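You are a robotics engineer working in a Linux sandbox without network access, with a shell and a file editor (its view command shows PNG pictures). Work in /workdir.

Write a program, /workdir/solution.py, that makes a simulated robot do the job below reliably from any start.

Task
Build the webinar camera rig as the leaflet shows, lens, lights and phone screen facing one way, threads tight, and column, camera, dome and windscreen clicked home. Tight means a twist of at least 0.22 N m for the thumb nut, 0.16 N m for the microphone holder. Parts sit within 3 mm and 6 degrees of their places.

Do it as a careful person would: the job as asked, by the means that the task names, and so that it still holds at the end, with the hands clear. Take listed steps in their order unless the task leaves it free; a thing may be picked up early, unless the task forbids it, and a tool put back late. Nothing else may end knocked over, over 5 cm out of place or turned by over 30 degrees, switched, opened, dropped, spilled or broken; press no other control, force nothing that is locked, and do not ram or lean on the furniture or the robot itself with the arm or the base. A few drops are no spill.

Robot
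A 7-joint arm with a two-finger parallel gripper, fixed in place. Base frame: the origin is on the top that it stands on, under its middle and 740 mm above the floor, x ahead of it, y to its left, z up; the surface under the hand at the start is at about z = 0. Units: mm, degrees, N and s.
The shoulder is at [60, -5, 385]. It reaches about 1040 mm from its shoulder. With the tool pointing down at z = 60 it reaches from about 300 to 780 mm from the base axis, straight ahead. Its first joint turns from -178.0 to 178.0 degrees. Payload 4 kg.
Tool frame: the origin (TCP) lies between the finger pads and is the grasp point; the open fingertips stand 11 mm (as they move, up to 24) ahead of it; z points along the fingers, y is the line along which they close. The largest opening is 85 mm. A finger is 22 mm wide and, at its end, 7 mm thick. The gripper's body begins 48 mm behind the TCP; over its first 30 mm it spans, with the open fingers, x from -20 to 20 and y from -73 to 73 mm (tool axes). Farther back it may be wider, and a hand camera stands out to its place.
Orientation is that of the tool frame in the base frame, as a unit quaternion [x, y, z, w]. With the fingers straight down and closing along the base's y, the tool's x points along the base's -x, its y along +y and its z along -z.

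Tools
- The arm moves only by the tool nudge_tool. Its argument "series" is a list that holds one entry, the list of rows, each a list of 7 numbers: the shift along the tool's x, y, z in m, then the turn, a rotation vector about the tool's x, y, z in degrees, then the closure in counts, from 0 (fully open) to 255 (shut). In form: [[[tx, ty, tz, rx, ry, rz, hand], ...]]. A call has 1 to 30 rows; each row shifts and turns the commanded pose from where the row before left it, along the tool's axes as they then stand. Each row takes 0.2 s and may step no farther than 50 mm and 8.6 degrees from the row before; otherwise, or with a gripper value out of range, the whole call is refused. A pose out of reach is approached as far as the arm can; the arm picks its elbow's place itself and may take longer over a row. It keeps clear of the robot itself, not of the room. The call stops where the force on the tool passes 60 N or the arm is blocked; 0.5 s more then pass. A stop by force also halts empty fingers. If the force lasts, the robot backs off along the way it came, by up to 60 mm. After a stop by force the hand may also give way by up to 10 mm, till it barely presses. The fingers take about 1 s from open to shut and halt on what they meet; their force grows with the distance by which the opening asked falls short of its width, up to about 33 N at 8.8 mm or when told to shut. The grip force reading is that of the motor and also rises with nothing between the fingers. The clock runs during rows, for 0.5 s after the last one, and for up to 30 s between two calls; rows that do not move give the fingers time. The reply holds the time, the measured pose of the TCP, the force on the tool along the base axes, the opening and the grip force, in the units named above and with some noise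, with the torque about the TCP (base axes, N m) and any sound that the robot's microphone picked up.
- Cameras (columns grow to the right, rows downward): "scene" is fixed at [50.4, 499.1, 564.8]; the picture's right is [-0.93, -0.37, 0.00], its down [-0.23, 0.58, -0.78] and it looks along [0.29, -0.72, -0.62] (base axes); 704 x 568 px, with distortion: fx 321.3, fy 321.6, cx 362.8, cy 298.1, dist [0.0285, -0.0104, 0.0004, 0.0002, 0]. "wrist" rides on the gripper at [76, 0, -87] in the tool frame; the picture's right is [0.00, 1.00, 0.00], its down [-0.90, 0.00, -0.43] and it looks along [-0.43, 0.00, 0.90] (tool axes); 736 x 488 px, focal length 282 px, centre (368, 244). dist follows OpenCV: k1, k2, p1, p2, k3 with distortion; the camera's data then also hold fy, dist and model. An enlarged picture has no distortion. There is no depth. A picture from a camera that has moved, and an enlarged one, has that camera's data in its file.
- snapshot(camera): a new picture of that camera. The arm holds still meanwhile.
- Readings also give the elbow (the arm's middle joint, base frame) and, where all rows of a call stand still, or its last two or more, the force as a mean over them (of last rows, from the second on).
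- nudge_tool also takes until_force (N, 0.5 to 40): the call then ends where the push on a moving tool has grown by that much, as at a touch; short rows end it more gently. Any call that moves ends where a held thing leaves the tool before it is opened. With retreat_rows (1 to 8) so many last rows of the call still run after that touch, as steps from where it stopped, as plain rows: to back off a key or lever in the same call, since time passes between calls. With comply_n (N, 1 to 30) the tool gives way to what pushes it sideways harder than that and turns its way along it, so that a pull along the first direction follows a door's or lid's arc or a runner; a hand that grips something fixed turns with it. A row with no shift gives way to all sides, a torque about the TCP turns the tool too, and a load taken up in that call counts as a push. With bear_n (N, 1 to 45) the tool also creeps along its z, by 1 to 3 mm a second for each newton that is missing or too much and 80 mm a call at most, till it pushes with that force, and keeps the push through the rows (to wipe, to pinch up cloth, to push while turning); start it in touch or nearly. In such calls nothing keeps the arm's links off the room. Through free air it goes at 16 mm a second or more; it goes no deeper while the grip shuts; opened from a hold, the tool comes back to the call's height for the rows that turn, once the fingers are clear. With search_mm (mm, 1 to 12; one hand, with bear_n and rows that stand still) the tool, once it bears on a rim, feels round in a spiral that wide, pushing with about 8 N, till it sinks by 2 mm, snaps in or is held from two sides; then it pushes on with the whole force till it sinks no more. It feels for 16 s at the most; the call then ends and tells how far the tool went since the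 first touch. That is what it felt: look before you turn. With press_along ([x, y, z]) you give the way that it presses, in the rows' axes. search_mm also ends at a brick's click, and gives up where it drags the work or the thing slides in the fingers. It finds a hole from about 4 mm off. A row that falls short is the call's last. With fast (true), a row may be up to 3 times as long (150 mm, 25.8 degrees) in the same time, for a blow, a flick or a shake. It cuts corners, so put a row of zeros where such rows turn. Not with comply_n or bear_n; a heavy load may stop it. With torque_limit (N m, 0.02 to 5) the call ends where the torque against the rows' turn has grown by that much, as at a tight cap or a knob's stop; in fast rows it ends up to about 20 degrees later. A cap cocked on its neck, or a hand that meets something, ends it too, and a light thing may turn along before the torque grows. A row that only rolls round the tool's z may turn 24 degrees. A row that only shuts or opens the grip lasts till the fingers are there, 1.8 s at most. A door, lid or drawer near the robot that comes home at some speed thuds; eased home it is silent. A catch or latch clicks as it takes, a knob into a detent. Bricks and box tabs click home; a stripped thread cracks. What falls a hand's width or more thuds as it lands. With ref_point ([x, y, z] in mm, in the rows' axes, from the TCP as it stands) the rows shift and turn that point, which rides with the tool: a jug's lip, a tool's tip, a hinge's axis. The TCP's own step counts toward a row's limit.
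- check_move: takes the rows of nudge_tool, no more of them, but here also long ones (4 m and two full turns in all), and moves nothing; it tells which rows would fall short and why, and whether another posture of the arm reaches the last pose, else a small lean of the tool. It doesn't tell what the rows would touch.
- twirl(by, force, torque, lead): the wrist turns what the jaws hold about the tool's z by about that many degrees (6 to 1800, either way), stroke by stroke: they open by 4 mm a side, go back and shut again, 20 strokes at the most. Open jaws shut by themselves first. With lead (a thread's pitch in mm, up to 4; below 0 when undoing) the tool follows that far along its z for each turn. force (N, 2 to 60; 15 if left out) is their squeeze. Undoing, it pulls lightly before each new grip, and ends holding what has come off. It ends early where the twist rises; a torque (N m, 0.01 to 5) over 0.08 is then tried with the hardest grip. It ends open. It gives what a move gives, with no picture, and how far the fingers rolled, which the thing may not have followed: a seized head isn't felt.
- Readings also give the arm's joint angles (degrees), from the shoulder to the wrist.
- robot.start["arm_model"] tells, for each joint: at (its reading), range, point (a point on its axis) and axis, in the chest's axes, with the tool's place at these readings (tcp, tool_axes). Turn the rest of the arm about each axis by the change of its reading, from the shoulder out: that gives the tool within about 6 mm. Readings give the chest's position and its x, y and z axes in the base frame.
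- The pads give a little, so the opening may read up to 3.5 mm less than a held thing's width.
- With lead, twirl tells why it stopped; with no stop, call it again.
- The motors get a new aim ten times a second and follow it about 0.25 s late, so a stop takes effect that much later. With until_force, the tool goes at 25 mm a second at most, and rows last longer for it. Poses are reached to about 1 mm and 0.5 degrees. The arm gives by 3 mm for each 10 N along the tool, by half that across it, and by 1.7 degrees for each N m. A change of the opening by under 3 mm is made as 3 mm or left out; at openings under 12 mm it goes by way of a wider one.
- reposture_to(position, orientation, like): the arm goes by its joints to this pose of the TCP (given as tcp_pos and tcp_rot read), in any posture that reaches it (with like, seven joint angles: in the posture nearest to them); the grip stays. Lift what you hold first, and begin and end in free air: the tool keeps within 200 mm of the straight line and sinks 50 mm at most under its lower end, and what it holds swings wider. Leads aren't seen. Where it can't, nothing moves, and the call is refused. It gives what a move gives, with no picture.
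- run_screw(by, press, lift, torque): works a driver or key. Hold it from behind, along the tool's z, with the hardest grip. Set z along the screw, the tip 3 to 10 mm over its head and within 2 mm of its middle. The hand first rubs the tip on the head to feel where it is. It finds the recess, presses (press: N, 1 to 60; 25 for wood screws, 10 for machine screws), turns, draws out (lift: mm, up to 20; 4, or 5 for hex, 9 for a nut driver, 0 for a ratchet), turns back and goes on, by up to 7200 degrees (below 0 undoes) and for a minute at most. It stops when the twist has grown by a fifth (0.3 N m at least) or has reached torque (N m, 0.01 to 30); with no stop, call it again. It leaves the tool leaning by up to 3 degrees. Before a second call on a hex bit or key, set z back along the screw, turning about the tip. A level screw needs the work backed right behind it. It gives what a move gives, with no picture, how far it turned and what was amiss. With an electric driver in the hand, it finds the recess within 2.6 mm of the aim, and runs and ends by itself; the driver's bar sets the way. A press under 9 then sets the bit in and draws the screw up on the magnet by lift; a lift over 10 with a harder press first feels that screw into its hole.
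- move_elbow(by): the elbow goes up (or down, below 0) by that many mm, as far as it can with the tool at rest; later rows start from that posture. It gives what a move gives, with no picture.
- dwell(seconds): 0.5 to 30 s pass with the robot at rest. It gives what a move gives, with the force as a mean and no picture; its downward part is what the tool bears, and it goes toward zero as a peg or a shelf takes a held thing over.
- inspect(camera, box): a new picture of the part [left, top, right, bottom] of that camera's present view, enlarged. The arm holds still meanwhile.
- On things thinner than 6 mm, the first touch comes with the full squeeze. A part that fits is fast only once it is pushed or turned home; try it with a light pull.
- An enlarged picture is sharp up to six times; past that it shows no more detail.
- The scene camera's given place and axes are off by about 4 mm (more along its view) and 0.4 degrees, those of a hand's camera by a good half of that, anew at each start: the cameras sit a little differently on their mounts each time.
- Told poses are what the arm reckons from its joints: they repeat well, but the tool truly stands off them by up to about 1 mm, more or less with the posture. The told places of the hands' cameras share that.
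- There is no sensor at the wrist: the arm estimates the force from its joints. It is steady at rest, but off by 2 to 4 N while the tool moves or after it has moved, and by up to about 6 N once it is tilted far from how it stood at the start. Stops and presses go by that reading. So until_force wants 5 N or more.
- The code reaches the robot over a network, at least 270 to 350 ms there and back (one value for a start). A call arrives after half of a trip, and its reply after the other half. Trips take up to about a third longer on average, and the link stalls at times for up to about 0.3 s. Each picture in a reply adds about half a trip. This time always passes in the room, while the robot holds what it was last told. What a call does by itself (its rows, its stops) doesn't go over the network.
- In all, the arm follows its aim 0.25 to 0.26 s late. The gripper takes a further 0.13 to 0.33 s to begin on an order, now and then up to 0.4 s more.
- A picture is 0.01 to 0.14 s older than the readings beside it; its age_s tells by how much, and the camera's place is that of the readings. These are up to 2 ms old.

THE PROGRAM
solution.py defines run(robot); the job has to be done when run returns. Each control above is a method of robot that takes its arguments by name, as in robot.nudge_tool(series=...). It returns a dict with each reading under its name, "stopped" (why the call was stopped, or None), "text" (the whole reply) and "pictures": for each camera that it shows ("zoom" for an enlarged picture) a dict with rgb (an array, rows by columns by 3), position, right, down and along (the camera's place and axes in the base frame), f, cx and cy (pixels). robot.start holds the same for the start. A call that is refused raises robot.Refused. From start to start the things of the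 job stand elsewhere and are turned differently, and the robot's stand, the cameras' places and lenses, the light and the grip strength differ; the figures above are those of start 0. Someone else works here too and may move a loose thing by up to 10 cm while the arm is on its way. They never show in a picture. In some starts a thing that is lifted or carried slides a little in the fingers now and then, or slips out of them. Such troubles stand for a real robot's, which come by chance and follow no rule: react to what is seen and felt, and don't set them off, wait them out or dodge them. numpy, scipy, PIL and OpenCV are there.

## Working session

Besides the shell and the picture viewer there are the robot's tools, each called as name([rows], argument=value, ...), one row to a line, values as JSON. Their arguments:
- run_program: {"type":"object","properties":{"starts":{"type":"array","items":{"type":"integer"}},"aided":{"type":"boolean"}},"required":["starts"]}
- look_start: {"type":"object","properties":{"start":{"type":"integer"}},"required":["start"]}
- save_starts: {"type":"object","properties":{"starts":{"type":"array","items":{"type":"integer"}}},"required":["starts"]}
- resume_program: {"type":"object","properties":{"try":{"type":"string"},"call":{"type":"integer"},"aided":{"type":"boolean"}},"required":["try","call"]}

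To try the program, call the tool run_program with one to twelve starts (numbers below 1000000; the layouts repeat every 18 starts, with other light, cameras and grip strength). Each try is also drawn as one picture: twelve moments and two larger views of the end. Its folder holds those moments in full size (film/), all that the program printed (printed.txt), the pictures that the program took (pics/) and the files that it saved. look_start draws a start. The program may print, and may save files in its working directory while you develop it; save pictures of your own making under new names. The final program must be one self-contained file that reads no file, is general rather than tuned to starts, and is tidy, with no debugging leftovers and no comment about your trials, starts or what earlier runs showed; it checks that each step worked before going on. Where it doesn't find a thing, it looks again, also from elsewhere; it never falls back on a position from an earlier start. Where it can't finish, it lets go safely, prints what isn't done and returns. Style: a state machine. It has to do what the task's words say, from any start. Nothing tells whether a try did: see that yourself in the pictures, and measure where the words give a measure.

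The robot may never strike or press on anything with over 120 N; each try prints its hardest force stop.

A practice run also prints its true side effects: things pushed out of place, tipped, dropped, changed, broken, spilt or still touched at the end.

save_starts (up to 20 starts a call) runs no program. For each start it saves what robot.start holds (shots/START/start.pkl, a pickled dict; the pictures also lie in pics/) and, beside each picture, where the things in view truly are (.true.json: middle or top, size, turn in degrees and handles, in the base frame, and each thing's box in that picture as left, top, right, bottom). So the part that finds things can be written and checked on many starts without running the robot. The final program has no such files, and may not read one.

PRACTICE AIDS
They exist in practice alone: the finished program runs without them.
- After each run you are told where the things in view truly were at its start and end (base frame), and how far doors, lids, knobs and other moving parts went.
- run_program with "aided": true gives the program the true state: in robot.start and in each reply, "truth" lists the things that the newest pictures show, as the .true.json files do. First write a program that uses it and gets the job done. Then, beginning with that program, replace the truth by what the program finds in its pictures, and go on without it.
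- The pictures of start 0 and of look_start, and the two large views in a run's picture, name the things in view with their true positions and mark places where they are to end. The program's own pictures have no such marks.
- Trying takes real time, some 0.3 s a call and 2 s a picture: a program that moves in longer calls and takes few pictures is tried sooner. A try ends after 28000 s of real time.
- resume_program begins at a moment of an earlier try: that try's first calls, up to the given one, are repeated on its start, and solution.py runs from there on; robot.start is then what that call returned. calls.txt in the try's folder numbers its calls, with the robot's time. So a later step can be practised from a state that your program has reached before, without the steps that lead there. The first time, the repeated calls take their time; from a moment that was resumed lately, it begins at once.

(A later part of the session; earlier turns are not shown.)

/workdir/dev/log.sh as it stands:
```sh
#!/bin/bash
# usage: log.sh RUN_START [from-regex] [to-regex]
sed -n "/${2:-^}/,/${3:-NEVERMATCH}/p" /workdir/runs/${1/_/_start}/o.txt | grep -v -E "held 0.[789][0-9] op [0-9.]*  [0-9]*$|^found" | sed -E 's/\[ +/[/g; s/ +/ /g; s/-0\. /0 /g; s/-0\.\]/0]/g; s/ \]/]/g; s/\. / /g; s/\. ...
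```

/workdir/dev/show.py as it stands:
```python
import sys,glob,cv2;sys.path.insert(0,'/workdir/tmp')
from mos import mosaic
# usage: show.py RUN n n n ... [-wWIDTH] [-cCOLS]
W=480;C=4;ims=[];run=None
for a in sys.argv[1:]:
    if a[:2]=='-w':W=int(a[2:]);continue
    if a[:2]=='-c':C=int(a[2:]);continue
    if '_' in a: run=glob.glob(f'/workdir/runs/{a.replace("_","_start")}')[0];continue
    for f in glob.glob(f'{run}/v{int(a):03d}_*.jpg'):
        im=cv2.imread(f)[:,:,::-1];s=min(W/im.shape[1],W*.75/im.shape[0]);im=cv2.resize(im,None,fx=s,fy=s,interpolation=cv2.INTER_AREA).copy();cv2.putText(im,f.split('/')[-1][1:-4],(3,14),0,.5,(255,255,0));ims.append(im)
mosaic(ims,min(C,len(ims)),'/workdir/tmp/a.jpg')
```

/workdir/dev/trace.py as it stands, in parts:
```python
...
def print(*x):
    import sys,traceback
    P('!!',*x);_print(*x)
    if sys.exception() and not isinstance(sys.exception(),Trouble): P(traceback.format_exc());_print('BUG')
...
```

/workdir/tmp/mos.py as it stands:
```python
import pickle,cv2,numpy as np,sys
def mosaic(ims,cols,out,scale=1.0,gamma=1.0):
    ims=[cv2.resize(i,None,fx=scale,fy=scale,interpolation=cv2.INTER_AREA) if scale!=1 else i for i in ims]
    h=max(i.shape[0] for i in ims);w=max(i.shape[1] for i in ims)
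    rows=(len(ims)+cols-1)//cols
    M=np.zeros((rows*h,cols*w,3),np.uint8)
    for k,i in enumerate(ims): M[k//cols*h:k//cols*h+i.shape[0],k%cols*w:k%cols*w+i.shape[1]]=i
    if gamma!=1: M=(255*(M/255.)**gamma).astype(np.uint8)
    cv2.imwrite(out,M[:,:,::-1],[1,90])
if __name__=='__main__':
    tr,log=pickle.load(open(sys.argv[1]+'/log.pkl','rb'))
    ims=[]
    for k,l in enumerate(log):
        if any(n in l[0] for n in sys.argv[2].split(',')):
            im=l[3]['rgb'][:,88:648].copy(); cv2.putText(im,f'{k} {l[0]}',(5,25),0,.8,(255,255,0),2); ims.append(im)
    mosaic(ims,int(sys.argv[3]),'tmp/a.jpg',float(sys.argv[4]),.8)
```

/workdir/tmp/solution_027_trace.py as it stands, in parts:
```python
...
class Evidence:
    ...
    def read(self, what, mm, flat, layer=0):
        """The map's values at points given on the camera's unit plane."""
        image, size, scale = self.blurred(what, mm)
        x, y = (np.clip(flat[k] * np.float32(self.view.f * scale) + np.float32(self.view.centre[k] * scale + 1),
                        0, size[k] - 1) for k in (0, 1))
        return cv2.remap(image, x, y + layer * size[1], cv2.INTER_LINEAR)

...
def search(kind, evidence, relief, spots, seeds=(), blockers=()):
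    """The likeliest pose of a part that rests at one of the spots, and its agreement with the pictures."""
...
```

run_program(starts=[84,87,71,72,74,76])

```text
start 84: the program ran to its end; ended at 1422 s after 644 calls; force stops 0; side effects: none; picture: runs/029_start84/film.png
truly, at the start (base frame, mm): crossbar middle [507.0, 310.0, 29.0], turned 90.0 degrees; thick washer middle [510.0, 120.0, 19.0], turned 90.0 degrees; video light middle [388.0, 531.0, 31.0], turned -7.0 degrees; diffuser middle [515.0, 520.0, 41.0], turned 90.0 degrees; video light middle [373.0, 619.0, 20.0], turned 0.0 degrees; diffuser middle [515.0, 630.0, 41.0], turned 90.0 degrees; pencil microphone middle [532.0, -71.0, 52.0], turned -114.0 degrees; phone cradle middle [328.0, 526.0, 25.0], turned 90.0 degrees; pink phone middle [310.0, 630.0, 75.0], turned 90.0 degrees; square column middle [284.0, 63.0, 23.0], turned -19.0 degrees; thumb nut middle [461.0, -19.0, 17.0], turned -169.0 degrees; small camera middle [417.0, 100.0, 37.0], turned 90.0 degrees; signal dome middle [334.0, -122.0, 9.0], turned -83.0 degrees; microphone holder middle [441.0, 36.0, 28.0], turned -164.0 degrees; foam windscreen middle [476.0, -99.0, 29.0], turned -166.0 degrees; rig base middle [350.0, 310.0, 26.0], turned 90.0 degrees
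truly, at the end (base frame, mm): crossbar middle [335.0, 311.0, 149.0], turned 91.0 degrees; thick washer middle [306.0, 310.0, 153.0], turned 58.0 degrees; video light middle [307.0, 195.0, 178.0], turned 91.0 degrees; diffuser middle [311.0, 195.0, 197.0], turned 91.0 degrees; video light middle [303.0, 425.0, 178.0], turned 91.0 degrees; diffuser middle [309.0, 426.0, 197.0], turned -89.0 degrees; pencil microphone middle [390.0, 226.0, 84.0], turned 147.0 degrees; phone cradle middle [391.0, 390.0, 32.0], turned 90.0 degrees; pink phone middle [391.0, 390.0, 91.0], turned 90.0 degrees; square column middle [305.0, 310.0, 90.0], turned 90.0 degrees; thumb nut middle [305.0, 310.0, 164.0], turned 172.0 degrees; small camera middle [371.0, 311.0, 169.0], turned 90.0 degrees; signal dome middle [363.0, 311.0, 202.0], turned 58.0 degrees; microphone holder middle [390.0, 225.0, 44.0], turned 40.0 degrees; foam windscreen middle [390.0, 225.0, 123.0], turned 140.0 degrees; rig base middle [350.0, 310.0, 26.0], turned 90.0 degrees
phone: the part has left the fingers
phone: the part has slipped out
The rig is built.

start 87: the program ran to its end; ended at 2308 s after 986 calls; force stops 0; side effects: none; picture: runs/029_start87/film.png
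truly, at the start (base frame, mm): crossbar middle [390.0, 507.0, 29.0], turned 180.0 degrees; thick washer middle [580.0, 510.0, 19.0], turned 180.0 degrees; video light middle [173.0, 456.0, 33.0], turned 111.0 degrees; diffuser middle [180.0, 515.0, 41.0], turned 180.0 degrees; video light middle [86.0, 367.0, 20.0], turned -80.0 degrees; diffuser middle [70.0, 515.0, 41.0], turned 180.0 degrees; pencil microphone middle [814.0, 424.0, 44.0], turned -121.0 degrees; phone cradle middle [200.0, 597.0, 12.0], turned 172.0 degrees; pink phone middle [70.0, 310.0, 75.0], turned 180.0 degrees; square column middle [565.0, 334.0, 23.0], turned 81.0 degrees; thumb nut middle [578.0, 255.0, 17.0], turned 87.0 degrees; small camera middle [770.0, 333.0, 36.0], turned -21.0 degrees; signal dome middle [597.0, 437.0, 17.0], turned 179.0 degrees; microphone holder middle [668.0, 375.0, 28.0], turned -35.0 degrees; foam windscreen middle [837.0, 537.0, 18.0], turned -92.0 degrees; rig parts board middle [390.0, 395.0, 15.0], turned 180.0 degrees
truly, at the end (base frame, mm): crossbar middle [390.0, 335.0, 149.0], turned -180.0 degrees; thick washer middle [390.0, 306.0, 153.0], turned 139.0 degrees; video light middle [506.0, 306.0, 178.0], turned 180.0 degrees; diffuser middle [506.0, 311.0, 197.0], turned 0.0 degrees; video light middle [276.0, 305.0, 178.0], turned -179.0 degrees; diffuser middle [276.0, 310.0, 197.0], turned 1.0 degrees; pencil microphone middle [475.0, 390.0, 84.0], turned 110.0 degrees; phone cradle middle [310.0, 390.0, 32.0], turned 0.0 degrees; pink phone middle [311.0, 390.0, 91.0], turned -180.0 degrees; square column middle [390.0, 305.0, 90.0], turned -180.0 degrees; thumb nut middle [390.0, 305.0, 164.0], turned 140.0 degrees; small camera middle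 [390.0, 371.0, 169.0], turned -180.0 degrees; signal dome middle [390.0, 363.0, 202.0], turned -118.0 degrees; microphone holder middle [476.0, 390.0, 44.0], turned 94.0 degrees; foam windscreen middle [475.0, 390.0, 123.0], turned -132.0 degrees; rig parts board middle [390.0, 395.0, 15.0], turned 180.0 degrees
dome: the part isn't on its seat
dome: the part isn't to be seen
left diffuser: the part has left the fingers
left diffuser: the part has slipped out
left diffuser: there is no way to take the part
windscreen: no clear way with the part
windscreen: the part isn't on its seat
windscreen: the part isn't to be seen
windscreen: the part isn't to be seen
windscreen: the part isn't on its seat
windscreen: the part isn't to be seen
The rig is built.

start 71: the program ran to its end; ended at 1383 s after 629 calls; force stops 0; side effects: none; picture: runs/029_start71/film.png
truly, at the start (base frame, mm): crossbar middle [340.0, 457.0, 29.0], turned 180.0 degrees; thick washer middle [530.0, 460.0, 19.0], turned 180.0 degrees; video light middle [132.0, 307.0, 20.0], turned 151.0 degrees; diffuser middle [130.0, 465.0, 41.0], turned 180.0 degrees; video light middle [-70.0, 417.0, 20.0], turned -49.0 degrees; diffuser middle [20.0, 465.0, 41.0], turned 180.0 degrees; pencil microphone middle [642.0, 136.0, 11.0], turned 0.0 degrees; phone cradle middle [130.0, 260.0, 25.0], turned 180.0 degrees; pink phone middle [20.0, 260.0, 75.0], turned 180.0 degrees; square column middle [727.0, 502.0, 21.0], turned 0.0 degrees; thumb nut middle [600.0, 506.0, 17.0], turned -49.0 degrees; small camera middle [546.0, 318.0, 36.0], turned 2.0 degrees; signal dome middle [563.0, 217.0, 17.0], turned 144.0 degrees; microphone holder middle [609.0, 359.0, 28.0], turned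 4.0 degrees; foam windscreen middle [650.0, 290.0, 29.0], turned -83.0 degrees; rig parts board middle [340.0, 345.0, 15.0], turned 180.0 degrees
truly, at the end (base frame, mm): crossbar middle [340.0, 285.0, 149.0], turned -179.0 degrees; thick washer middle [341.0, 255.0, 153.0], turned -90.0 degrees; video light middle [455.0, 257.0, 178.0], turned -179.0 degrees; diffuser middle [454.0, 261.0, 197.0], turned 1.0 degrees; video light middle [225.0, 253.0, 178.0], turned -180.0 degrees; diffuser middle [226.0, 257.0, 197.0], turned 0.0 degrees; pencil microphone middle [425.0, 340.0, 84.0], turned -5.0 degrees; phone cradle middle [260.0, 340.0, 32.0], turned -180.0 degrees; pink phone middle [260.0, 341.0, 91.0], turned 180.0 degrees; square column middle [340.0, 255.0, 90.0], turned 90.0 degrees; thumb nut middle [340.0, 255.0, 164.0], turned -123.0 degrees; small camera middle [339.0, 320.0, 169.0], turned -179.0 degrees; signal dome middle [339.0, 313.0, 202.0], turned 146.0 degrees; microphone holder middle [425.0, 340.0, 44.0], turned -172.0 degrees; foam windscreen middle [425.0, 341.0, 123.0], turned -108.0 degrees; rig parts board middle [340.0, 345.0, 15.0], turned 180.0 degrees
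phone: the part sits 3.9 mm aside, 0.6 mm high and 3.7 degrees askew
The rig is built.

start 72: the program ran to its end; ended at 1470 s after 661 calls; force stops 0; side effects: none; picture: runs/029_start72/film.png
truly, at the start (base frame, mm): crossbar middle [564.0, 82.0, 29.0], turned 135.0 degrees; thick washer middle [700.0, -50.0, 19.0], turned 135.0 degrees; video light middle [396.0, 141.0, 28.0], turned -115.0 degrees; diffuser middle [421.0, 237.0, 41.0], turned 135.0 degrees; video light middle [331.0, 233.0, 20.0], turned -128.0 degrees; diffuser middle [343.0, 315.0, 41.0], turned 135.0 degrees; pencil microphone middle [769.0, -177.0, 52.0], turned -178.0 degrees; phone cradle middle [276.0, 92.0, 25.0], turned 135.0 degrees; pink phone middle [198.0, 170.0, 75.0], turned 135.0 degrees; square column middle [722.0, -275.0, 23.0], turned -131.0 degrees; thumb nut middle [544.0, -232.0, 17.0], turned 139.0 degrees; small camera middle [643.0, -357.0, 36.0], turned 124.0 degrees; signal dome middle [607.0, -249.0, 17.0], turned -82.0 degrees; microphone holder middle [653.0, -166.0, 28.0], turned 106.0 degrees; foam windscreen middle [798.0, -214.0, 29.0], turned -140.0 degrees; rig leaflet middle [278.0, -250.0, 133.0], turned 137.0 degrees
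truly, at the end (base frame, mm): crossbar middle [442.0, -39.0, 149.0], turned 135.0 degrees; thick washer middle [421.0, -59.0, 153.0], turned -118.0 degrees; video light middle [340.0, 21.0, 178.0], turned 135.0 degrees; diffuser middle [505.0, -140.0, 197.0], turned -45.0 degrees; video light middle [501.0, -142.0, 178.0], turned 135.0 degrees; diffuser middle [344.0, 24.0, 197.0], turned -45.0 degrees; pencil microphone middle [542.0, -60.0, 84.0], turned 49.0 degrees; phone cradle middle [425.0, 57.0, 32.0], turned 135.0 degrees; pink phone middle [425.0, 58.0, 91.0], turned 135.0 degrees; square column middle [421.0, -60.0, 90.0], turned 45.0 degrees; thumb nut middle [421.0, -60.0, 164.0], turned -144.0 degrees; small camera middle [468.0, -14.0, 169.0], turned 134.0 degrees; signal dome middle [462.0, -20.0, 202.0], turned 134.0 degrees; microphone holder middle [541.0, -60.0, 44.0], turned 140.0 degrees; foam windscreen middle [542.0, -60.0, 123.0], turned 115.0 degrees; rig leaflet middle [278.0, -250.0, 133.0], turned 137.0 degrees
right light: the part has left the fingers
right light: the part has slipped out
left diffuser: the part has left the fingers
left diffuser: the part has slipped out
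The rig is built.

start 74: the program ran to its end; ended at 1479 s after 645 calls; force stops 0; side effects: none; picture: runs/029_start74/film.png
truly, at the start (base frame, mm): crossbar middle [290.0, 457.0, 29.0], turned 180.0 degrees; thick washer middle [480.0, 460.0, 19.0], turned 180.0 degrees; video light middle [80.0, 375.0, 46.0], turned 180.0 degrees; diffuser middle [80.0, 465.0, 41.0], turned 180.0 degrees; video light middle [-116.0, 451.0, 20.0], turned -3.0 degrees; diffuser middle [-30.0, 465.0, 41.0], turned 180.0 degrees; pencil microphone middle [627.0, 448.0, 52.0], turned -73.0 degrees; phone cradle middle [73.0, 292.0, 25.0], turned 135.0 degrees; pink phone middle [-30.0, 260.0, 75.0], turned 180.0 degrees; square column middle [493.0, 217.0, 23.0], turned -174.0 degrees; thumb nut middle [678.0, 417.0, 17.0], turned 22.0 degrees; small camera middle [535.0, 395.0, 36.0], turned -88.0 degrees; signal dome middle [465.0, 170.0, 9.0], turned -1.0 degrees; microphone holder middle [572.0, 194.0, 28.0], turned -93.0 degrees; foam windscreen middle [731.0, 520.0, 18.0], turned 89.0 degrees; rig parts board middle [290.0, 345.0, 15.0], turned 180.0 degrees
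truly, at the end (base frame, mm): crossbar middle [291.0, 285.0, 149.0], turned 180.0 degrees; thick washer middle [290.0, 256.0, 153.0], turned 105.0 degrees; video light middle [406.0, 256.0, 178.0], turned 179.0 degrees; diffuser middle [405.0, 261.0, 197.0], turned -1.0 degrees; video light middle [176.0, 255.0, 178.0], turned -179.0 degrees; diffuser middle [175.0, 260.0, 197.0], turned -179.0 degrees; pencil microphone middle [376.0, 340.0, 84.0], turned 164.0 degrees; phone cradle middle [211.0, 341.0, 32.0], turned 0.0 degrees; pink phone middle [210.0, 341.0, 91.0], turned 180.0 degrees; square column middle [290.0, 255.0, 90.0], turned 0.0 degrees; thumb nut middle [290.0, 255.0, 164.0], turned -170.0 degrees; small camera middle [291.0, 321.0, 169.0], turned 180.0 degrees; signal dome middle [291.0, 313.0, 202.0], turned 158.0 degrees; microphone holder middle [375.0, 340.0, 44.0], turned -150.0 degrees; foam windscreen middle [376.0, 340.0, 123.0], turned -64.0 degrees; rig parts board middle [290.0, 345.0, 15.0], turned 180.0 degrees
The rig is built.

start 76: the program ran to its end; ended at 1356 s after 608 calls; force stops 0; side effects: none; picture: runs/029_start76/film.png
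truly, at the start (base frame, mm): crossbar middle [507.0, 310.0, 29.0], turned 90.0 degrees; thick washer middle [510.0, 120.0, 19.0], turned 90.0 degrees; video light middle [425.0, 520.0, 46.0], turned 90.0 degrees; diffuser middle [515.0, 520.0, 41.0], turned 90.0 degrees; video light middle [474.0, 687.0, 20.0], turned -84.0 degrees; diffuser middle [515.0, 630.0, 41.0], turned 90.0 degrees; pencil microphone middle [496.0, -86.0, 52.0], turned 115.0 degrees; phone cradle middle [351.0, 528.0, 25.0], turned -42.0 degrees; pink phone middle [310.0, 630.0, 75.0], turned 90.0 degrees; square column middle [331.0, -129.0, 15.0], turned -89.0 degrees; thumb nut middle [570.0, 54.0, 10.0], turned 37.0 degrees; small camera middle [235.0, 35.0, 36.0], turned -128.0 degrees; signal dome middle [400.0, 55.0, 17.0], turned 179.0 degrees; microphone holder middle [408.0, -39.0, 28.0], turned 64.0 degrees; foam windscreen middle [261.0, -46.0, 29.0], turned 71.0 degrees
truly, at the end (base frame, mm): crossbar middle [335.0, 311.0, 149.0], turned 90.0 degrees; video light middle [305.0, 196.0, 178.0], turned 91.0 degrees; diffuser middle [310.0, 196.0, 197.0], turned 91.0 degrees; video light middle [305.0, 426.0, 178.0], turned 90.0 degrees; diffuser middle [310.0, 425.0, 197.0], turned -90.0 degrees; pencil microphone middle [391.0, 225.0, 84.0], turned -21.0 degrees; phone cradle middle [390.0, 391.0, 32.0], turned 90.0 degrees; pink phone middle [389.0, 391.0, 91.0], turned 90.0 degrees; square column middle [305.0, 310.0, 90.0], turned 180.0 degrees; thumb nut middle [305.0, 310.0, 164.0], turned 8.0 degrees; small camera middle [370.0, 311.0, 169.0], turned 90.0 degrees; signal dome middle [363.0, 311.0, 202.0], turned -58.0 degrees; microphone holder middle [390.0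, 225.0, 44.0], turned 25.0 degrees; foam windscreen middle [391.0, 225.0, 123.0], turned 72.0 degrees
right light: the part has left the fingers
right light: the part has slipped out
The rig is built.
```

```bash
cd /workdir; for r in runs/029_*; do echo "$r snaps $(grep -c 'heard: snap' $r/o.txt) twirl: $(grep twirl $r/o.txt | grep -c twist) bad: $(grep -c 'BUG\|REFUSED\|leant\|ARMGAP\|move_e\|Traceback' $r/o.txt) $(grep -h '^  review' $r/o.txt | cut -c1-260)"; done; grep -h twirl runs/029_start84/o.txt | cut -c1-330; W=170 dev/log.sh 029_87 "== dome" "== left light"
```

```text
runs/029_start71 snaps 4 twirl: 2 bad: 0   review None holde 0.73/155 colum 0.78/346 cross 0.81/968 washe 0.83/47 nut 0.80/327 camer 0.73/526 dome 0.64/247 light 0.74/1045 light 0.72/1086 diffu 0.78/335 diffu 0.84/302 cradl 0.73/383 micro 0.77/28 phone 0.65/423 winds 0.81/430 [131, 132, 133]
runs/029_start72 snaps 4 twirl: 2 bad: 0   review None holde 0.81/269 colum 0.68/305 cross 0.89/981 washe 0.77/32 nut 0.89/327 camer 0.75/706 dome 0.76/245 light 0.76/1027 light 0.75/1091 diffu 0.91/281 diffu 0.90/316 cradl 0.74/420 micro 0.78/41 phone 0.66/514 winds 0.87/474 [137, 138, 139]
runs/029_start74 snaps 4 twirl: 2 bad: 0   review None holde 0.86/361 colum 0.74/270 cross 0.82/957 washe 0.91/56 nut 0.83/323 camer 0.72/755 dome 0.72/251 light 0.69/1179 light 0.72/1190 diffu 0.87/330 diffu 0.90/305 cradl 0.79/517 micro 0.80/49 phone 0.70/560 winds 0.86/471 [139, 140, 141]
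runs/029_start76 snaps 4 twirl: 2 bad: 1   review None holde 0.80/254 colum 0.72/317 cross 0.79/959 washe 0.87/55 nut 0.79/328 camer 0.68/791 dome 0.74/310 light 0.73/1287 light 0.70/1212 diffu 0.90/357 diffu 0.78/356 cradl 0.73/558 micro 0.80/44 phone 0.61/663 winds 0.83/469 [126, 127, 128]
runs/029_start84 snaps 4 twirl: 2 bad: 0   review None holde 0.82/245 colum 0.77/338 cross 0.86/976 washe 0.90/66 nut 0.83/325 camer 0.71/664 dome 0.72/307 light 0.80/1294 light 0.77/1237 diffu 0.87/305 diffu 0.88/282 cradl 0.74/455 micro 0.71/14 phone 0.60/590 winds 0.90/415 [132, 133, 134]
runs/029_start87 snaps 4 twirl: 2 bad: 2   review None holde 0.80/245 colum 0.76/347 cross 0.86/1041 washe 0.82/66 nut 0.85/310 camer 0.68/617 dome 0.72/317 light 0.70/1161 light 0.73/1188 diffu 0.80/290 diffu 0.81/292 cradl 0.77/446 micro 0.81/38 phone 0.75/569 winds 0.85/426 [201, 202, 203]
   #65 twirl t=200 z=64.9 F=[0.4, -0.3, 1.5]  fingers rolled: 970.0 | strokes: 6 
   #66 twirl t=227 z=64.6 F=[0.2, 0.0, 1.5] the twist at the wrist rose to the torque asked for fingers rolled: 95.0 | strokes: 3 
   #208 twirl t=535 z=187.8 F=[0.5, 1.0, 1.4]  fingers rolled: 840.0 | strokes: 6 
   #209 twirl t=598 z=185.3 F=[0.6, -0.2, 1.0]  fingers rolled: 720.0 | strokes: 5 
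   #210 twirl t=669 z=184.7 F=[-0.7, 0.1, 1.3] the twist at the wrist rose to the torque asked for fingers rolled: 618.0 | strokes: 6 
== dome call 224 base [0 0 0][0 0 0] t 747.00 cpu 160 real 1297
 examine dome 0.71 [-205 -42 16] tilt 89 [-1.7 0.2 -1.3][-1 0.2 -1.6] [44 45]
 plan final 9.57 tilt 3>90 w 17.8 slack 7.0 at [20.2 0 14.7] cpu 170
 confirm True 0.77 [-0.1 0.3 0.4][-0.7 0.7 0.1] 46
 held 0.18 op 14.40 [0.9 0.5 0.7][0 -0.5 -0.5] 48
 aligned: seat moved [0.1 0 0] off [0 -0.6 9.6][0.3 0 0.1]
 #246 [7] t=808 h=1.7 F=[0.6 4.4 1.2] row 6: TOUCH 
 inserted [0.2 0.3 1.8][-0.1 -0.2 0.2] 
 #249 [] t=814 z=207.0 F=[0.0 1.4 -2.7] heard: thud 
 seat False 0.07 [0.4 0.3 1.6][0.2 -1.4 0] [49 50 51]
!! dome: the part isn't on its seat
 examine dome 0.00 LOST []
!! dome: the part isn't to be seen
 look_for dome [-25 11 33] tilt 88
 examine dome 0.82 [-25 11 33] tilt 90 [-0.1 -0.3 0.9][3.4 0 -0.9] [52 53]
 plan rest 10.17 tilt 45>0 w 23.0 slack 7.0 at [-14.1 16.7 11.5] [65.9 -130.2 17.1] cpu 253
 confirm True 0.66 [-0.1 0.1 0][-0.3 -0.3 0.5] 54
 held 0.59 op 23.20 55
 held 0.54 op 23.20 56
 #291 [5] t=914 h=0.6 F=[-0.2 0.8 -1.6] row 8: TOUCH 
 examine dome 0.75 [54 -134 17] tilt 90 [1.2 -1.5 -0.8][-89.2 -51.1 -0.2] [57 58]
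 plan final 9.29 tilt 2>90 w 17.8 slack 7.0 at [-18.3 0 12.8] cpu 264
 confirm True 0.82 [0 0 0.1][-0.2 -0.1 0.2] 59
 aligned: seat moved [0.4 0.1 0] off [-0.8 0.9 9.8][0.2 -0.2 0]
 #314 [7] t=965 h=1.6 F=[1.8 0.8 0.7] row 6: TOUCH 
 inserted [-0.3 0.1 1.6][0.3 -0.4 -0.1] 
 #315 [32] t=968 h=-1.6 F=[-1.6 0.2 30.6] heard: snap 
 seat True 0.76 [0.2 0.1 0][-0.1 0.1 0.4] [62 63]
== left light call 323 base [0 0 0][0 0 0] t 978.30 cpu 266 real 1689
```

```bash
cd /workdir && W=150 dev/log.sh 029_87 "== left diff" "== right diff"; W=150 dev/log.sh 029_87 "== windscreen"
```

```text
== left diffuser call 433 base [0 0 0][0 0 0] t 1184.50 cpu 297 real 1964
 plan final 3.79 tilt 0>0 w 61.8 slack 7.0 at [0 0 71.3] cpu 298
 confirm True 0.88 [0 0.3 0][-0.3 0 0] 91
 #443 [] t=1207 h=74.2 F=[-0.3 1.3 -0.7] row 13: the held thing left the tool heard: thud 
!! left diffuser: the part has left the fingers
!! left diffuser: the part has slipped out
 look_for diffuser [124 -116 10] tilt 90
 examine diffuser 0.85 [125 -116 10] tilt 90 [-0.3 0 -0.2][95 152.5 0.9] [93 94]
!! left diffuser: there is no way to take the part
 examine diffuser 0.90 [125 -116 11] tilt 90 [34.4 56 0.9][152.3 -95 1.3] [95 96]
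 plan rest 8.76 tilt 0>0 w 61.8 slack 7.0 at [0 -17.3 29.8] [-300 57 30.2] cpu 312
 confirm True 0.89 [0.5 0 -0.8][0.1 -0.3 0] 97
 examine diffuser 0.80 [-300 89 29] tilt 90 [0.5 -65.6 -0.9][-179.9 -0.9 -0.9] [100 101]
 plan rest 1.35 tilt 0>0 w 61.8 slack 7.0 at [0 -4.5 33] [-300 57 30.2] cpu 316
 confirm True 0.81 [-0.2 -0.2 0.1][0.3 0.2 -0.1] 102
 examine diffuser 0.75 [-301 91 29] tilt 90 [0.2 -0.7 -1][-0.3 -0.3 0] [105 106]
 plan final 6.93 tilt 60>30 w 61.8 slack 7.0 at [0 1.9 72.9] cpu 319
 confirm True 0.86 [0 0.2 0.4][-0.2 0.3 0] 107
 aligned: seat moved [0.2 0.1 0] off [-0.4 -0.2 52.7][0 0.3 0.1]
 inserted [0.2 -0.4 -1][-0.1 0 -0.3] 
 seat True 0.70 [1 -0.2 -0.4][-0.4 -0.4 -0.1] [110 111]
== right diffuser call 530 base [0 0 0][0 0 0] t 1375.50 cpu 324 real 2223
== windscreen call 669 base [0 0 0][0 0 0] t 1615.90 cpu 355 real 2573
 examine windscreen 0.80 [-447 -142 18] tilt 88 [0.1 -0.5 -0.4][38.7 0 1.4] [145 146]
 plan rest 9.58 tilt 50>47 w 36.0 slack 3.0 at [17 0 16] [85.8 -109.5 26.1] cpu 374
 confirm True 0.75 [-0.4 0.1 0.4][0.4 0 0] 147
 held 0.63 op 17.10 148
!! windscreen: no clear way with the part
 held 0.63 op 17.10 149
 #689 [5] t=1676 h=1.2 F=[-0.6 1.1 -0.8] row 8: TOUCH 
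 examine windscreen 0.78 [107 -115 26] tilt 87 [-3.5 -4.7 -2.5][-10.3 3 -0.4] [151 152]
 plan rest 4.34 tilt 43>45 w 36.0 slack 7.0 at [-14.3 0 28.3] [104 -120 8.2] cpu 406
 confirm True 0.86 [0 0 -0.1][-0.6 0.2 0] 153
 held 0.64 op 16.70 [0.7 -0.3 0.5][-0.4 0.6 0.4] 154
 held 0.67 op 16.70 155
 #711 [5] t=1743 h=0.4 F=[-0.4 0.5 -0.8] row 9: TOUCH 
 examine windscreen 0.80 [103 -120 29] tilt 0 [1.1 0.2 -0.5][0.3 0 -5.6] [156 157]
 plan final 1.44 tilt 0>0 w 36.0 slack 7.0 at [0 0 27.8] cpu 413
 confirm True 0.89 [-0.1 0 0.3][-0.3 -0.1 0.4] 158
 held 0.58 op 16.30 159
 held SLID 0.64 op 16.30 [0 0.3 -5.2][0.3 0.2 0] 160
 held 0.64 op 16.30 161
 aligned: seat moved [1 -0.7 0.2] off [0.4 0.8 29.4][-0.1 -0.1 0]
 seat False 0.14 [1.2 -1.2 3][-0.2 -0.1 0.1] [162 163 164]
!! windscreen: the part isn't on its seat
 examine windscreen 0.00 LOST []
!! windscreen: the part isn't to be seen
 look_for windscreen [-101 77 248] tilt 93
 examine windscreen 0.00 LOST []
!! windscreen: the part isn't to be seen
 look_for windscreen [-241 36 26] tilt 102
 examine windscreen 0.81 [-245 36 26] tilt 87 [-37 4.3 -5.7][26.7 25.2 -175.9] [165 166]
 plan rest 1.45 tilt 3>0 w 36.0 slack 7.0 at [-12.6 0 18.3] [85.8 -109.5 26.1] cpu 453
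 confirm True 0.79 [-0.1 -0.2 0.2][-1.5 0.1 -0.3] 167
 held 0.67 op 16.70 [-1.2 0 -0.8][0 -1 -0.3] 168
 #806 [5] t=1932 h=0.8 F=[-0.2 1.9 0.0] row 8: TOUCH 
 examine windscreen 0.77 [103 -119 26] tilt 89 [1.2 -1 -1.8][155.1 -89.7 -1.7] [170 171]
 plan final 7.21 tilt 59>30 w 36.0 slack 7.0 at [14.2 0 18] cpu 459
 confirm True 0.74 [-0.1 -0.1 -0.2][-0.6 0.5 -0.1] 172
 held 0.50 op 16.00 173
 held SLID 0.63 op 16.00 [-0.7 0.3 -1.6][-0.3 1.3 0.2] 174
 held 0.64 op 16.00 175
 held 0.64 op 16.00 176
 aligned: seat moved [-0.2 -1.8 0.4] off [0.1 0.5 29][-0.6 0.1 -0.5]
 seat False 0.20 [-1 -4.4 -5.5][0.1 0.2 0] [177 178 179]
!! windscreen: the part isn't on its seat
 examine windscreen 0.00 LOST []
!! windscreen: the part isn't to be seen
 look_for windscreen [-109 66 41] tilt 87
 examine windscreen 0.83 [-109 66 41] tilt 87 [0 0.3 -0.3][1.4 0.2 -0.1] [180 181]
 plan haul 21.46 tilt 54>29 w 45.2 slack 3.0 at [20.7 -3.1 8.6] [84.4 -120.7 26.1] cpu 496
 ARMGAP 3.93 [3.3 81.7 -17.9 45 -25.1 87.5 163.4]
 confirm True 0.72 [0.1 0.1 0.1][0.6 -0.2 0.1] 182
 held SLID 0.17 op 18.20 [-8.7 -10.2 -2.3][25.5 -8.1 -53.3] 183
 held SLID 0.34 op 18.20 [9.8 10.8 2.6][8.2 -0.4 0.2] 184
 held 0.48 op 18.20 [0.1 0.2 0.1][-1.3 0.1 0.9] 185
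 #896 [5] t=2132 h=2.0 F=[-1.1 0.9 2.2] row 8: TOUCH 
 examine windscreen 0.76 [113 -120 26] tilt 87 [-33 -20.8 -3.6][6.5 -12 -83.4] [186 187]
 LEAFLET moved [-15.9 -6.2 0.6][0.1 -0.2 4.3]
 plan rest 6.32 tilt 27>60 w 36.0 slack 7.0 at [13.7 0 25] [104 -120 8.2] cpu 534
 confirm True 0.88 [0.1 0 0.6][-0.5 -1.1 0.1] 188
 held 0.67 op 16.70 189
 ARMGAP 8.14 [43.5 88.6 7.5 39.4 -53.6 97.3 140.5]
 held 0.62 op 16.30 190
 #915 [5] t=2189 h=1.0 F=[-3.8 -1.1 -1.3] row 8: TOUCH 
 examine windscreen 0.90 [104 -120 29] tilt 0 [-0.1 0.8 -0.7][0.5 0.2 14.2] [191 192]
 plan final 1.43 tilt 0>0 w 36.0 slack 7.0 at [0 0 25.9] cpu 541
 confirm True 0.87 [0 0 0.2][-0.2 -0.2 0] 193
 held 0.62 op 17.10 194
 held 0.68 op 17.10 196
 aligned: seat moved [0 1 0.1] off [0.9 1 28.8][0 -0.3 0.3]
 seat True 0.88 [0.4 0.1 2.1][-0.3 0.1 1] [197 198]
 #963 [9] t=2272 z=167.5 F=[-1.9 0.6 -0.5] heard: snap 
 seat True 0.89 [0.5 0.1 -0.6][0 0.2 2.1] [199 200]
== end call 969 base [0 0 0][0 0 0] t 2276.80 cpu 545 real 3613
 review None holde 0.80/245 colum 0.76/347 cross 0.86/1041 washe 0.82/66 nut 0.85/310 camer 0.68/617 dome 0.72/317 light 0.70/1161 light 0.73/1188 dif
!! The rig is built.
```

```bash
cd /workdir && python3 dev/show.py 029_87 48 159 160 161 173 174 175 176 -c4 -w440; sed -n '/^== dome/,/thud/p' runs/029_start87/o.txt | tail -7 | cut -c1-200; cat dev/log.sh
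```

```text
  held 0.80 op 17.90  47
  held 0.18 op 14.40 [0.9 0.5 0.7][-0.  -0.5 -0.5] 48
  aligned: seat moved [ 0.1 -0.  -0. ] off [-0.  -0.6  9.6][0.3 0.  0.1]
   #246 nudge_[7] t=808 h=1.7 F=[0.6, 4.4, 1.2] row 6: TOUCH  
  inserted [0.2 0.3 1.8][-0.1 -0.2  0.2] 
   #247 nudge_[32] t=812 h=0.8 F=[-5.7, -1.9, 31.9]   
   #249 nudge_[] t=814 z=207.0 F=[0.0, 1.4, -2.7]  heard: thud 
#!/bin/bash
# usage: log.sh RUN_START [from-regex] [to-regex]
sed -n "/${2:-^}/,/${3:-NEVERMATCH}/p" /workdir/runs/${1/_/_start}/o.txt | grep -v -E "held 0.[789][0-9] op [0-9.]*  [0-9]*$|^found" | sed -E 's/\[ +/[/g; s/ +/ /g; s/-0\. /0 /g; s/-0\.\]/0]/g; s/ \]/]/g; s/\. / /g; s/\.\]/]/g; s/ MB [0-9]+//; s/, / /g; s/nudge_//' | sed -E "s#\|? ?stops so far.*##" | grep -v -E "^ #[0-9]+ \[[0-9]*\] t=[0-9]+ [hz]=[-0-9.]+ F=\[[^]]*\] *$" | cut -c1-${W:-170}
```

View /workdir/tmp/a.jpg

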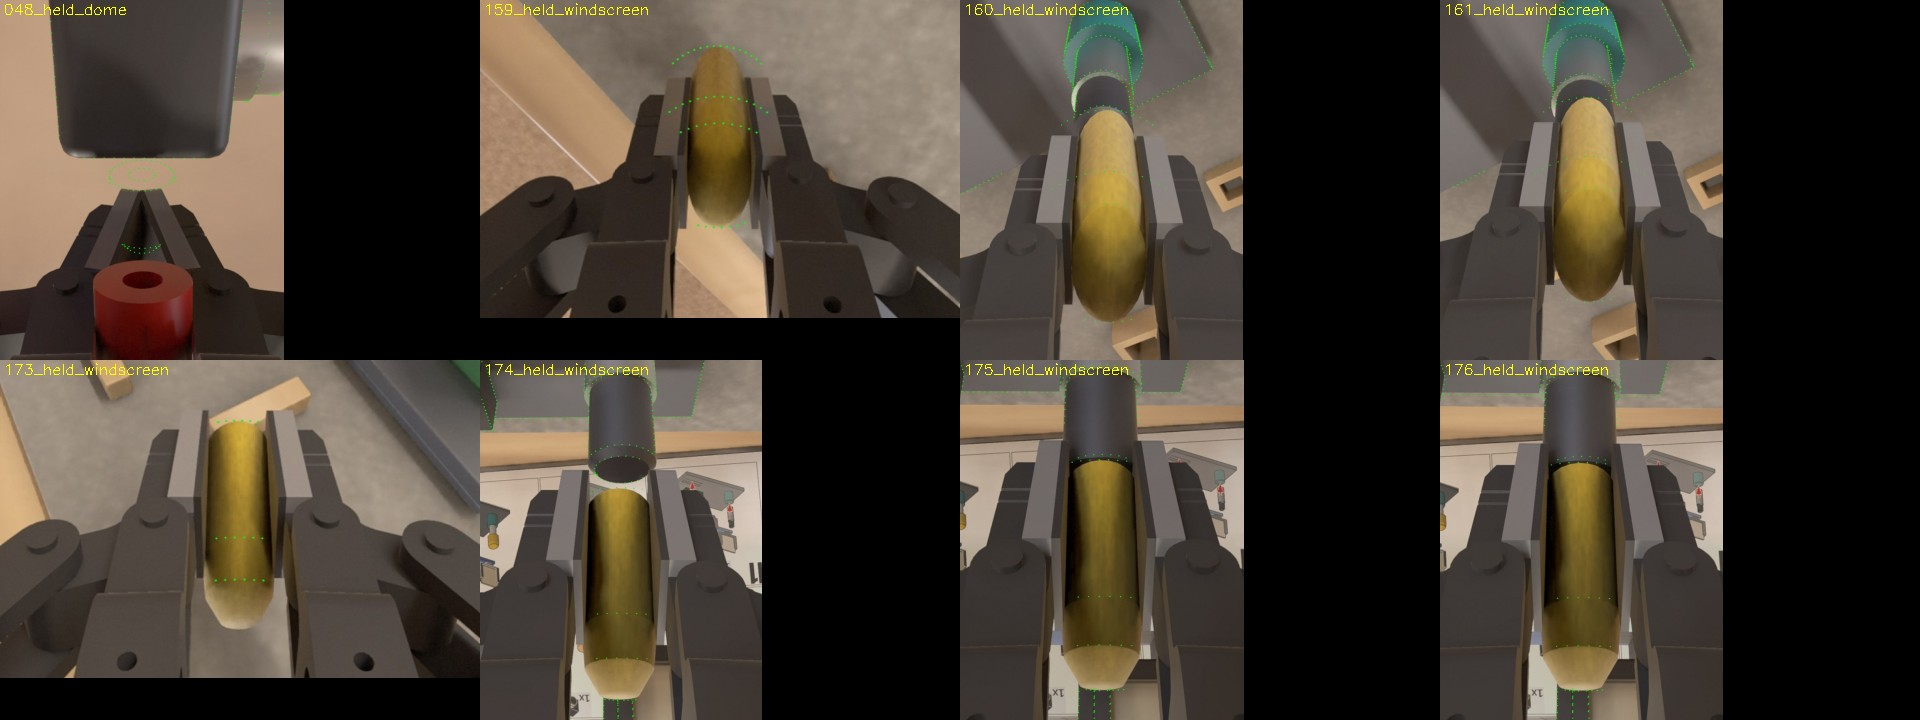

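```bash
cd /workdir && python3 - <<'E'
import re,glob,collections
d=collections.defaultdict(list);sl=[]
for f in sorted(glob.glob('runs/02[5-9]_*/o.txt')):
    kind=None;L=open(f).read().split('\n');run=f[5:-6].replace('_start','_')
    for i,l in enumerate(L):
        m=re.match(r'== (?:clear )?(.*?) call',l)
        if m: kind=m[1].split()[-1]
        m=re.match(r'  held( SLID)? ([\d.]+) op ([\d.]+) (.*)',l)
        if m:
            last=(float(m[2]),run,m[4].split()[-1])
            if m[1]:
                nxt=next((x for x in L[i:] if re.search('inserted|NOT IN|  seat |examine|!!',x)),'')
                sl.append(f"{run} {kind} {m[2]} {re.sub(' +',' ',m[4])} -> {nxt.strip()[:10]}")
        if 'aligned' in l: d[kind].append(last)
for k,v in d.items(): print(k,len(v),sorted(v)[:4])
print('\n'.join(x for x in sl if '027_66 light' not in x))
E
```

```text
holder 24 [(0.65, '025_57', '5'), (0.65, '027_70', '15'), (0.78, '027_65', '9'), (0.79, '025_59', '15')]
column 24 [(0.58, '027_67', '15'), (0.63, '029_87', '14'), (0.64, '027_70', '29'), (0.66, '026_62', '16')]
crossbar 25 [(0.7, '027_68', '20'), (0.71, '025_56', '32'), (0.73, '025_59', '29'), (0.76, '029_74', '33')]
washer 24 [(0.72, '027_65', '37'), (0.72, '029_72', '39'), (0.73, '025_54', '37'), (0.76, '026_63', '27')]
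nut 24 [(0.7, '027_67', '33'), (0.71, '026_64', '44'), (0.73, '025_55', '34'), (0.74, '026_60', '40')]
camera 24 [(0.56, '029_76', '44'), (0.69, '026_64', '54'), (0.7, '027_65', '56'), (0.71, '025_54', '57')]
dome 25 [(0.18, '029_87', '48'), (0.6, '029_74', '69'), (0.61, '027_65', '65'), (0.63, '026_73', '50')]
light 58 [(0.45, '025_58', '59'), (0.45, '025_58', '62'), (0.45, '025_58', '68'), (0.46, '025_58', '65')]
diffuser 45 [(0.68, '029_72', '102'), (0.74, '029_76', '88'), (0.75, '029_87', '109'), (0.76, '026_62', '86')]
cradle 23 [(0.68, '026_73', '120'), (0.79, '027_70', '109'), (0.8, '029_76', '100'), (0.81, '027_65', '113')]
microphone 22 [(0.44, '027_69', '109'), (0.45, '026_62', '114'), (0.64, '025_58', '126'), (0.66, '027_67', '104')]
phone 26 [(0.48, '027_70', '122'), (0.63, '026_63', '111'), (0.63, '026_64', '117'), (0.64, '025_59', '126')]
windscreen 26 [(0.27, '026_64', '137'), (0.32, '027_69', '144'), (0.47, '027_68', '125'), (0.5, '027_67', '117')]
025_57 crossbar 0.77 [ 0.6 -0. -1.3][0.6 0.1 0.1] 20 -> inserted [
025_58 column 0.71 [-1.3 -0.3 -0.8][ 0.3 -0.2 0.1] 14 -> inserted [
025_58 camera 0.80 [12.3 -0. 8.3][ -0. -30.2 -0.7] 40 -> inserted [
025_58 light 0.57 [-0.9 0.1 -2.9][ 0.3 2.3 -0.6] 56 -> NOT IN [-1
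025_58 light 0.47 [-2.5 -0.7 12.5][-0.3 -1.1 0.6] 58 -> NOT IN [-1
025_58 light 0.86 [-4. 0.2 9. ][-1.3 0.4 -1.6] 88 -> examine li
025_58 light 0.84 [-0.5 0.2 0. ][-2.6 2.9 -2.4] 92 -> inserted [
025_58 phone 0.90 [-1.2 0.1 2. ][-0.2 0.1 -0.1] 131 -> inserted [
026_60 column 0.61 [-0.2 1.2 -1. ][ 8.5 -1.2 -0.3] 15 -> examine co
026_60 washer 0.80 [ 0.5 -0. -2.9][-0. -0.3 -0. ] 32 -> inserted [
026_60 camera 0.84 [ 0.5 -0. 3.8][ 0.4 -2.1 0.3] 49 -> inserted [
026_60 microphone 0.83 [-4.1 0. 1. ][-0. 0.1 0.1] 113 -> inserted [
026_61 crossbar 0.82 [-1.6 -0.3 -0.1][-0.2 -0.4 0.6] 18 -> inserted [
026_61 phone 0.89 [-1. 0. 1.6][ 0. -0. 0.] 113 -> inserted [
026_62 column 0.67 [2.2 0.2 3.8][-0.3 0.7 0.2] 14 -> inserted [
026_62 diffuser 0.79 [2.4 0. 2. ][1.1 4.3 0.7] 91 -> inserted [
026_62 diffuser 0.87 [-0.4 -0.1 0.1][-1.3 -2.9 -1.2] 92 -> inserted [
026_63 light 0.75 [-0.3 0. -1. ][0.5 1.9 0.1] 62 -> inserted [
026_64 light 0.81 [-2.2 -0.1 1.8][1.3 3.6 1.5] 79 -> inserted [
026_64 microphone 0.79 [-0.2 0.6 -0.5][ 0.7 0.9 -0.2] 111 -> inserted [
026_73 camera 0.74 [-1.3 -0.1 5.2][-0.2 0.6 0.1] 41 -> inserted [
026_73 light 0.88 [ 0.5 -0. -1.1][ 0.1 -4.8 0.1] 66 -> examine li
026_73 light 0.87 [-0.8 -0.2 0.7][-1.9 1.6 -1. ] 71 -> inserted [
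026_73 cradle 0.70 [2.1 0. 0.9][-1. 0.4 -0.7] 119 -> inserted [
026_73 microphone 0.75 [ 0.3 -0.1 1.5][-0.4 0.1 0.1] 128 -> inserted [
027_65 diffuser 0.78 [ 0.5 0.1 -1.6][-0.1 0.5 -0. ] 106 -> inserted [
027_65 microphone 0.81 [ 0.6 -0.1 -1.6][-0.3 0.1 0.1] 121 -> inserted [
027_66 crossbar 0.56 [-3. 0.1 5.6][-0.9 -2.8 2. ] 32 -> inserted [
027_66 crossbar 0.78 [ 2.1 -0.5 -4.6][-1.6 1.9 -0.5] 34 -> inserted [
027_68 light 0.85 [-2.5 -0.1 2. ][ 0.3 -1.9 -0.2] 87 -> inserted [
027_68 diffuser 0.84 [0.2 0.1 5.6][-0.1 0.8 0.1] 93 -> inserted [
027_69 windscreen 0.66 [0.3 0.1 5.4][ 0.1 -5.3 0. ] 141 -> !! windscr
027_69 windscreen 0.32 [ 1.6 0.1 -1.4][ 0.3 -22.5 0. ] 144 -> !! windscr
027_69 windscreen 0.46 [-1.9 -0. -1.4][-0.5 14.4 -0.1] 152 -> !! windscr
027_70 light 0.78 [ 1.4 -0.1 1.8][-0.7 0.4 -0.2] 85 -> examine li
027_70 phone 0.68 [ 3.6 -0.1 3.3][1.6 1.5 2. ] 124 -> NOT IN [ 0
027_70 phone 0.69 [ 1.2 -0. 1.2][-1.5 -0.2 -1.7] 125 -> NOT IN [ 0
027_70 phone 0.81 [ 0.9 -0.4 -0.8][-1.3 -2.7 -0.2] 126 -> NOT IN [ 0
027_70 phone 0.66 [ 4.9 -0. 4.3][0.2 0.6 0.2] 128 -> inserted [
029_71 column 0.68 [ 0.7 -0.5 0.7][-12.3 -5.4 4.5] 13 -> examine co
029_71 column 0.86 [ 0.4 -0.1 -2.6][-0. -3.2 0.1] 23 -> inserted [
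029_72 holder 0.80 [-0.5 -0. 6.4][ 0.8 0.1 -0. ] 9 -> inserted [
029_72 diffuser 0.62 [-0.4 -0.1 7.9][-0.2 0.9 -0.3] 92 -> !! left di
029_72 diffuser 0.68 [-1.4 0.4 1.7][-0.9 -1.5 -0.1] 100 -> NOT IN [-9
029_72 diffuser 0.75 [5.6 0.2 6.3][ 0.1 13.3 -0.1] 103 -> NOT IN [-9
029_72 diffuser 0.77 [-5.1 -0. -1.5][ 0.4 -13.3 0.6] 104 -> inserted [
029_74 dome 0.67 [-0.2 -0.1 -0.7][ 0. 4.7 -0.7] 68 -> inserted [
029_76 crossbar 0.90 [-1.1 -0.2 0. ][-0.2 -0.1 0.5] 20 -> inserted [
029_76 camera 0.72 [ 3.5 -0.2 13.4][0.2 1.1 0.3] 42 -> inserted [
029_76 camera 0.67 [-0.3 -0.1 0.4][-0. 2.7 0. ] 45 -> inserted [
029_76 light 0.66 [-0.5 -0.1 4.1][-0.1 2.6 -0.3] 60 -> inserted [
029_76 diffuser 0.83 [ 1.9 -0.1 5.1][ 0.3 -2. -0. ] 87 -> inserted [
029_84 crossbar 0.87 [-1. 0.1 0.1][-0.7 -0.1 0. ] 24 -> inserted [
029_84 light 0.82 [ 0.4 -0.2 2.4][0.3 3.5 0.8] 68 -> examine li
029_84 light 0.87 [-2.1 -0.2 3.7][0.8 3.5 0.1] 85 -> inserted [
029_87 light 0.79 [-0.4 -0. 2.8][-0. 5.9 0.3] 82 -> examine li
029_87 light 0.80 [-12.8 -0. 8.5][ 0.4 0.1 -0.1] 86 -> inserted [
029_87 windscreen 0.64 [ 0. 0.3 -5.2][0.3 0.2 0. ] 160 -> seat False
029_87 windscreen 0.63 [-0.7 0.3 -1.6][-0.3 1.3 0.2] 174 -> seat False
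029_87 windscreen 0.17 [ -8.7 -10.2 -2.3][ 25.5 -8.1 -53.3] 183 -> examine wi
029_87 windscreen 0.34 [ 9.8 10.8 2.6][ 8.2 -0.4 0.2] 184 -> examine wi
```

```bash
cd /workdir && sed -n 112,131p runs/024_start50/calls.txt | tr '\n' ';'; grep -n -A16 "def slip_on" runs/024_start50/solution.py; ls runs/024_start50/state*
```

```text
112 296.3 s nudge_tool;113 296.6 s inspect;114 298.0 s nudge_tool;115 299.6 s nudge_tool;116 301.4 s nudge_tool;117 303.4 s nudge_tool;118 303.7 s inspect;119 308.0 s nudge_tool;120 308.3 s inspect;121 308.8 s inspect;122 310.7 s nudge_tool;123 311.7 s nudge_tool;124 312.9 s nudge_tool;125 314.2 s nudge_tool;126 315.5 s nudge_tool;127 316.9 s nudge_tool;128 318.7 s nudge_tool;129 319.9 s nudge_tool;130 321.7 s nudge_tool;131 323.1 s nudge_tool;2658:    def slip_on(self):
2659-        """Lets foam spring back right over its seat, so that its hole is round again, and strokes it down."""
2660-        arm, tool = self.arm, self.destination() @ inverse(self.held)
2661-        arm.straight(moved(tool, (self.step.depth - 0.5) * Z), mm=2)
2662-        self.check_grip()
2663-        arm.load = None
2664-        arm.sounds.clear()
2665-        for opening in np.linspace(arm.opening, self.move.width - 1, 5)[1:]:
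2666-            arm.grip(opening)
2667-            arm.pause()
2668-        arm.straight(moved(tool, self.step.rest * Z), mm=2, until_force=10)
2669-        self.part.clicked = "snap" in arm.sounds
2670-        return self.let_go
2671-
2672-    def work_in(self):
2673-        """Pushes a part that has caught on its way in; if it won't sink, feels round for the hole and squares it again."""
2674-        arm, home, before = self.arm, self.step.rest + 2.5, np.inf
runs/024_start50/state105.pkl
runs/024_start50/state203.pkl
runs/024_start50/state29.pkl
runs/024_start50/state73.pkl
```

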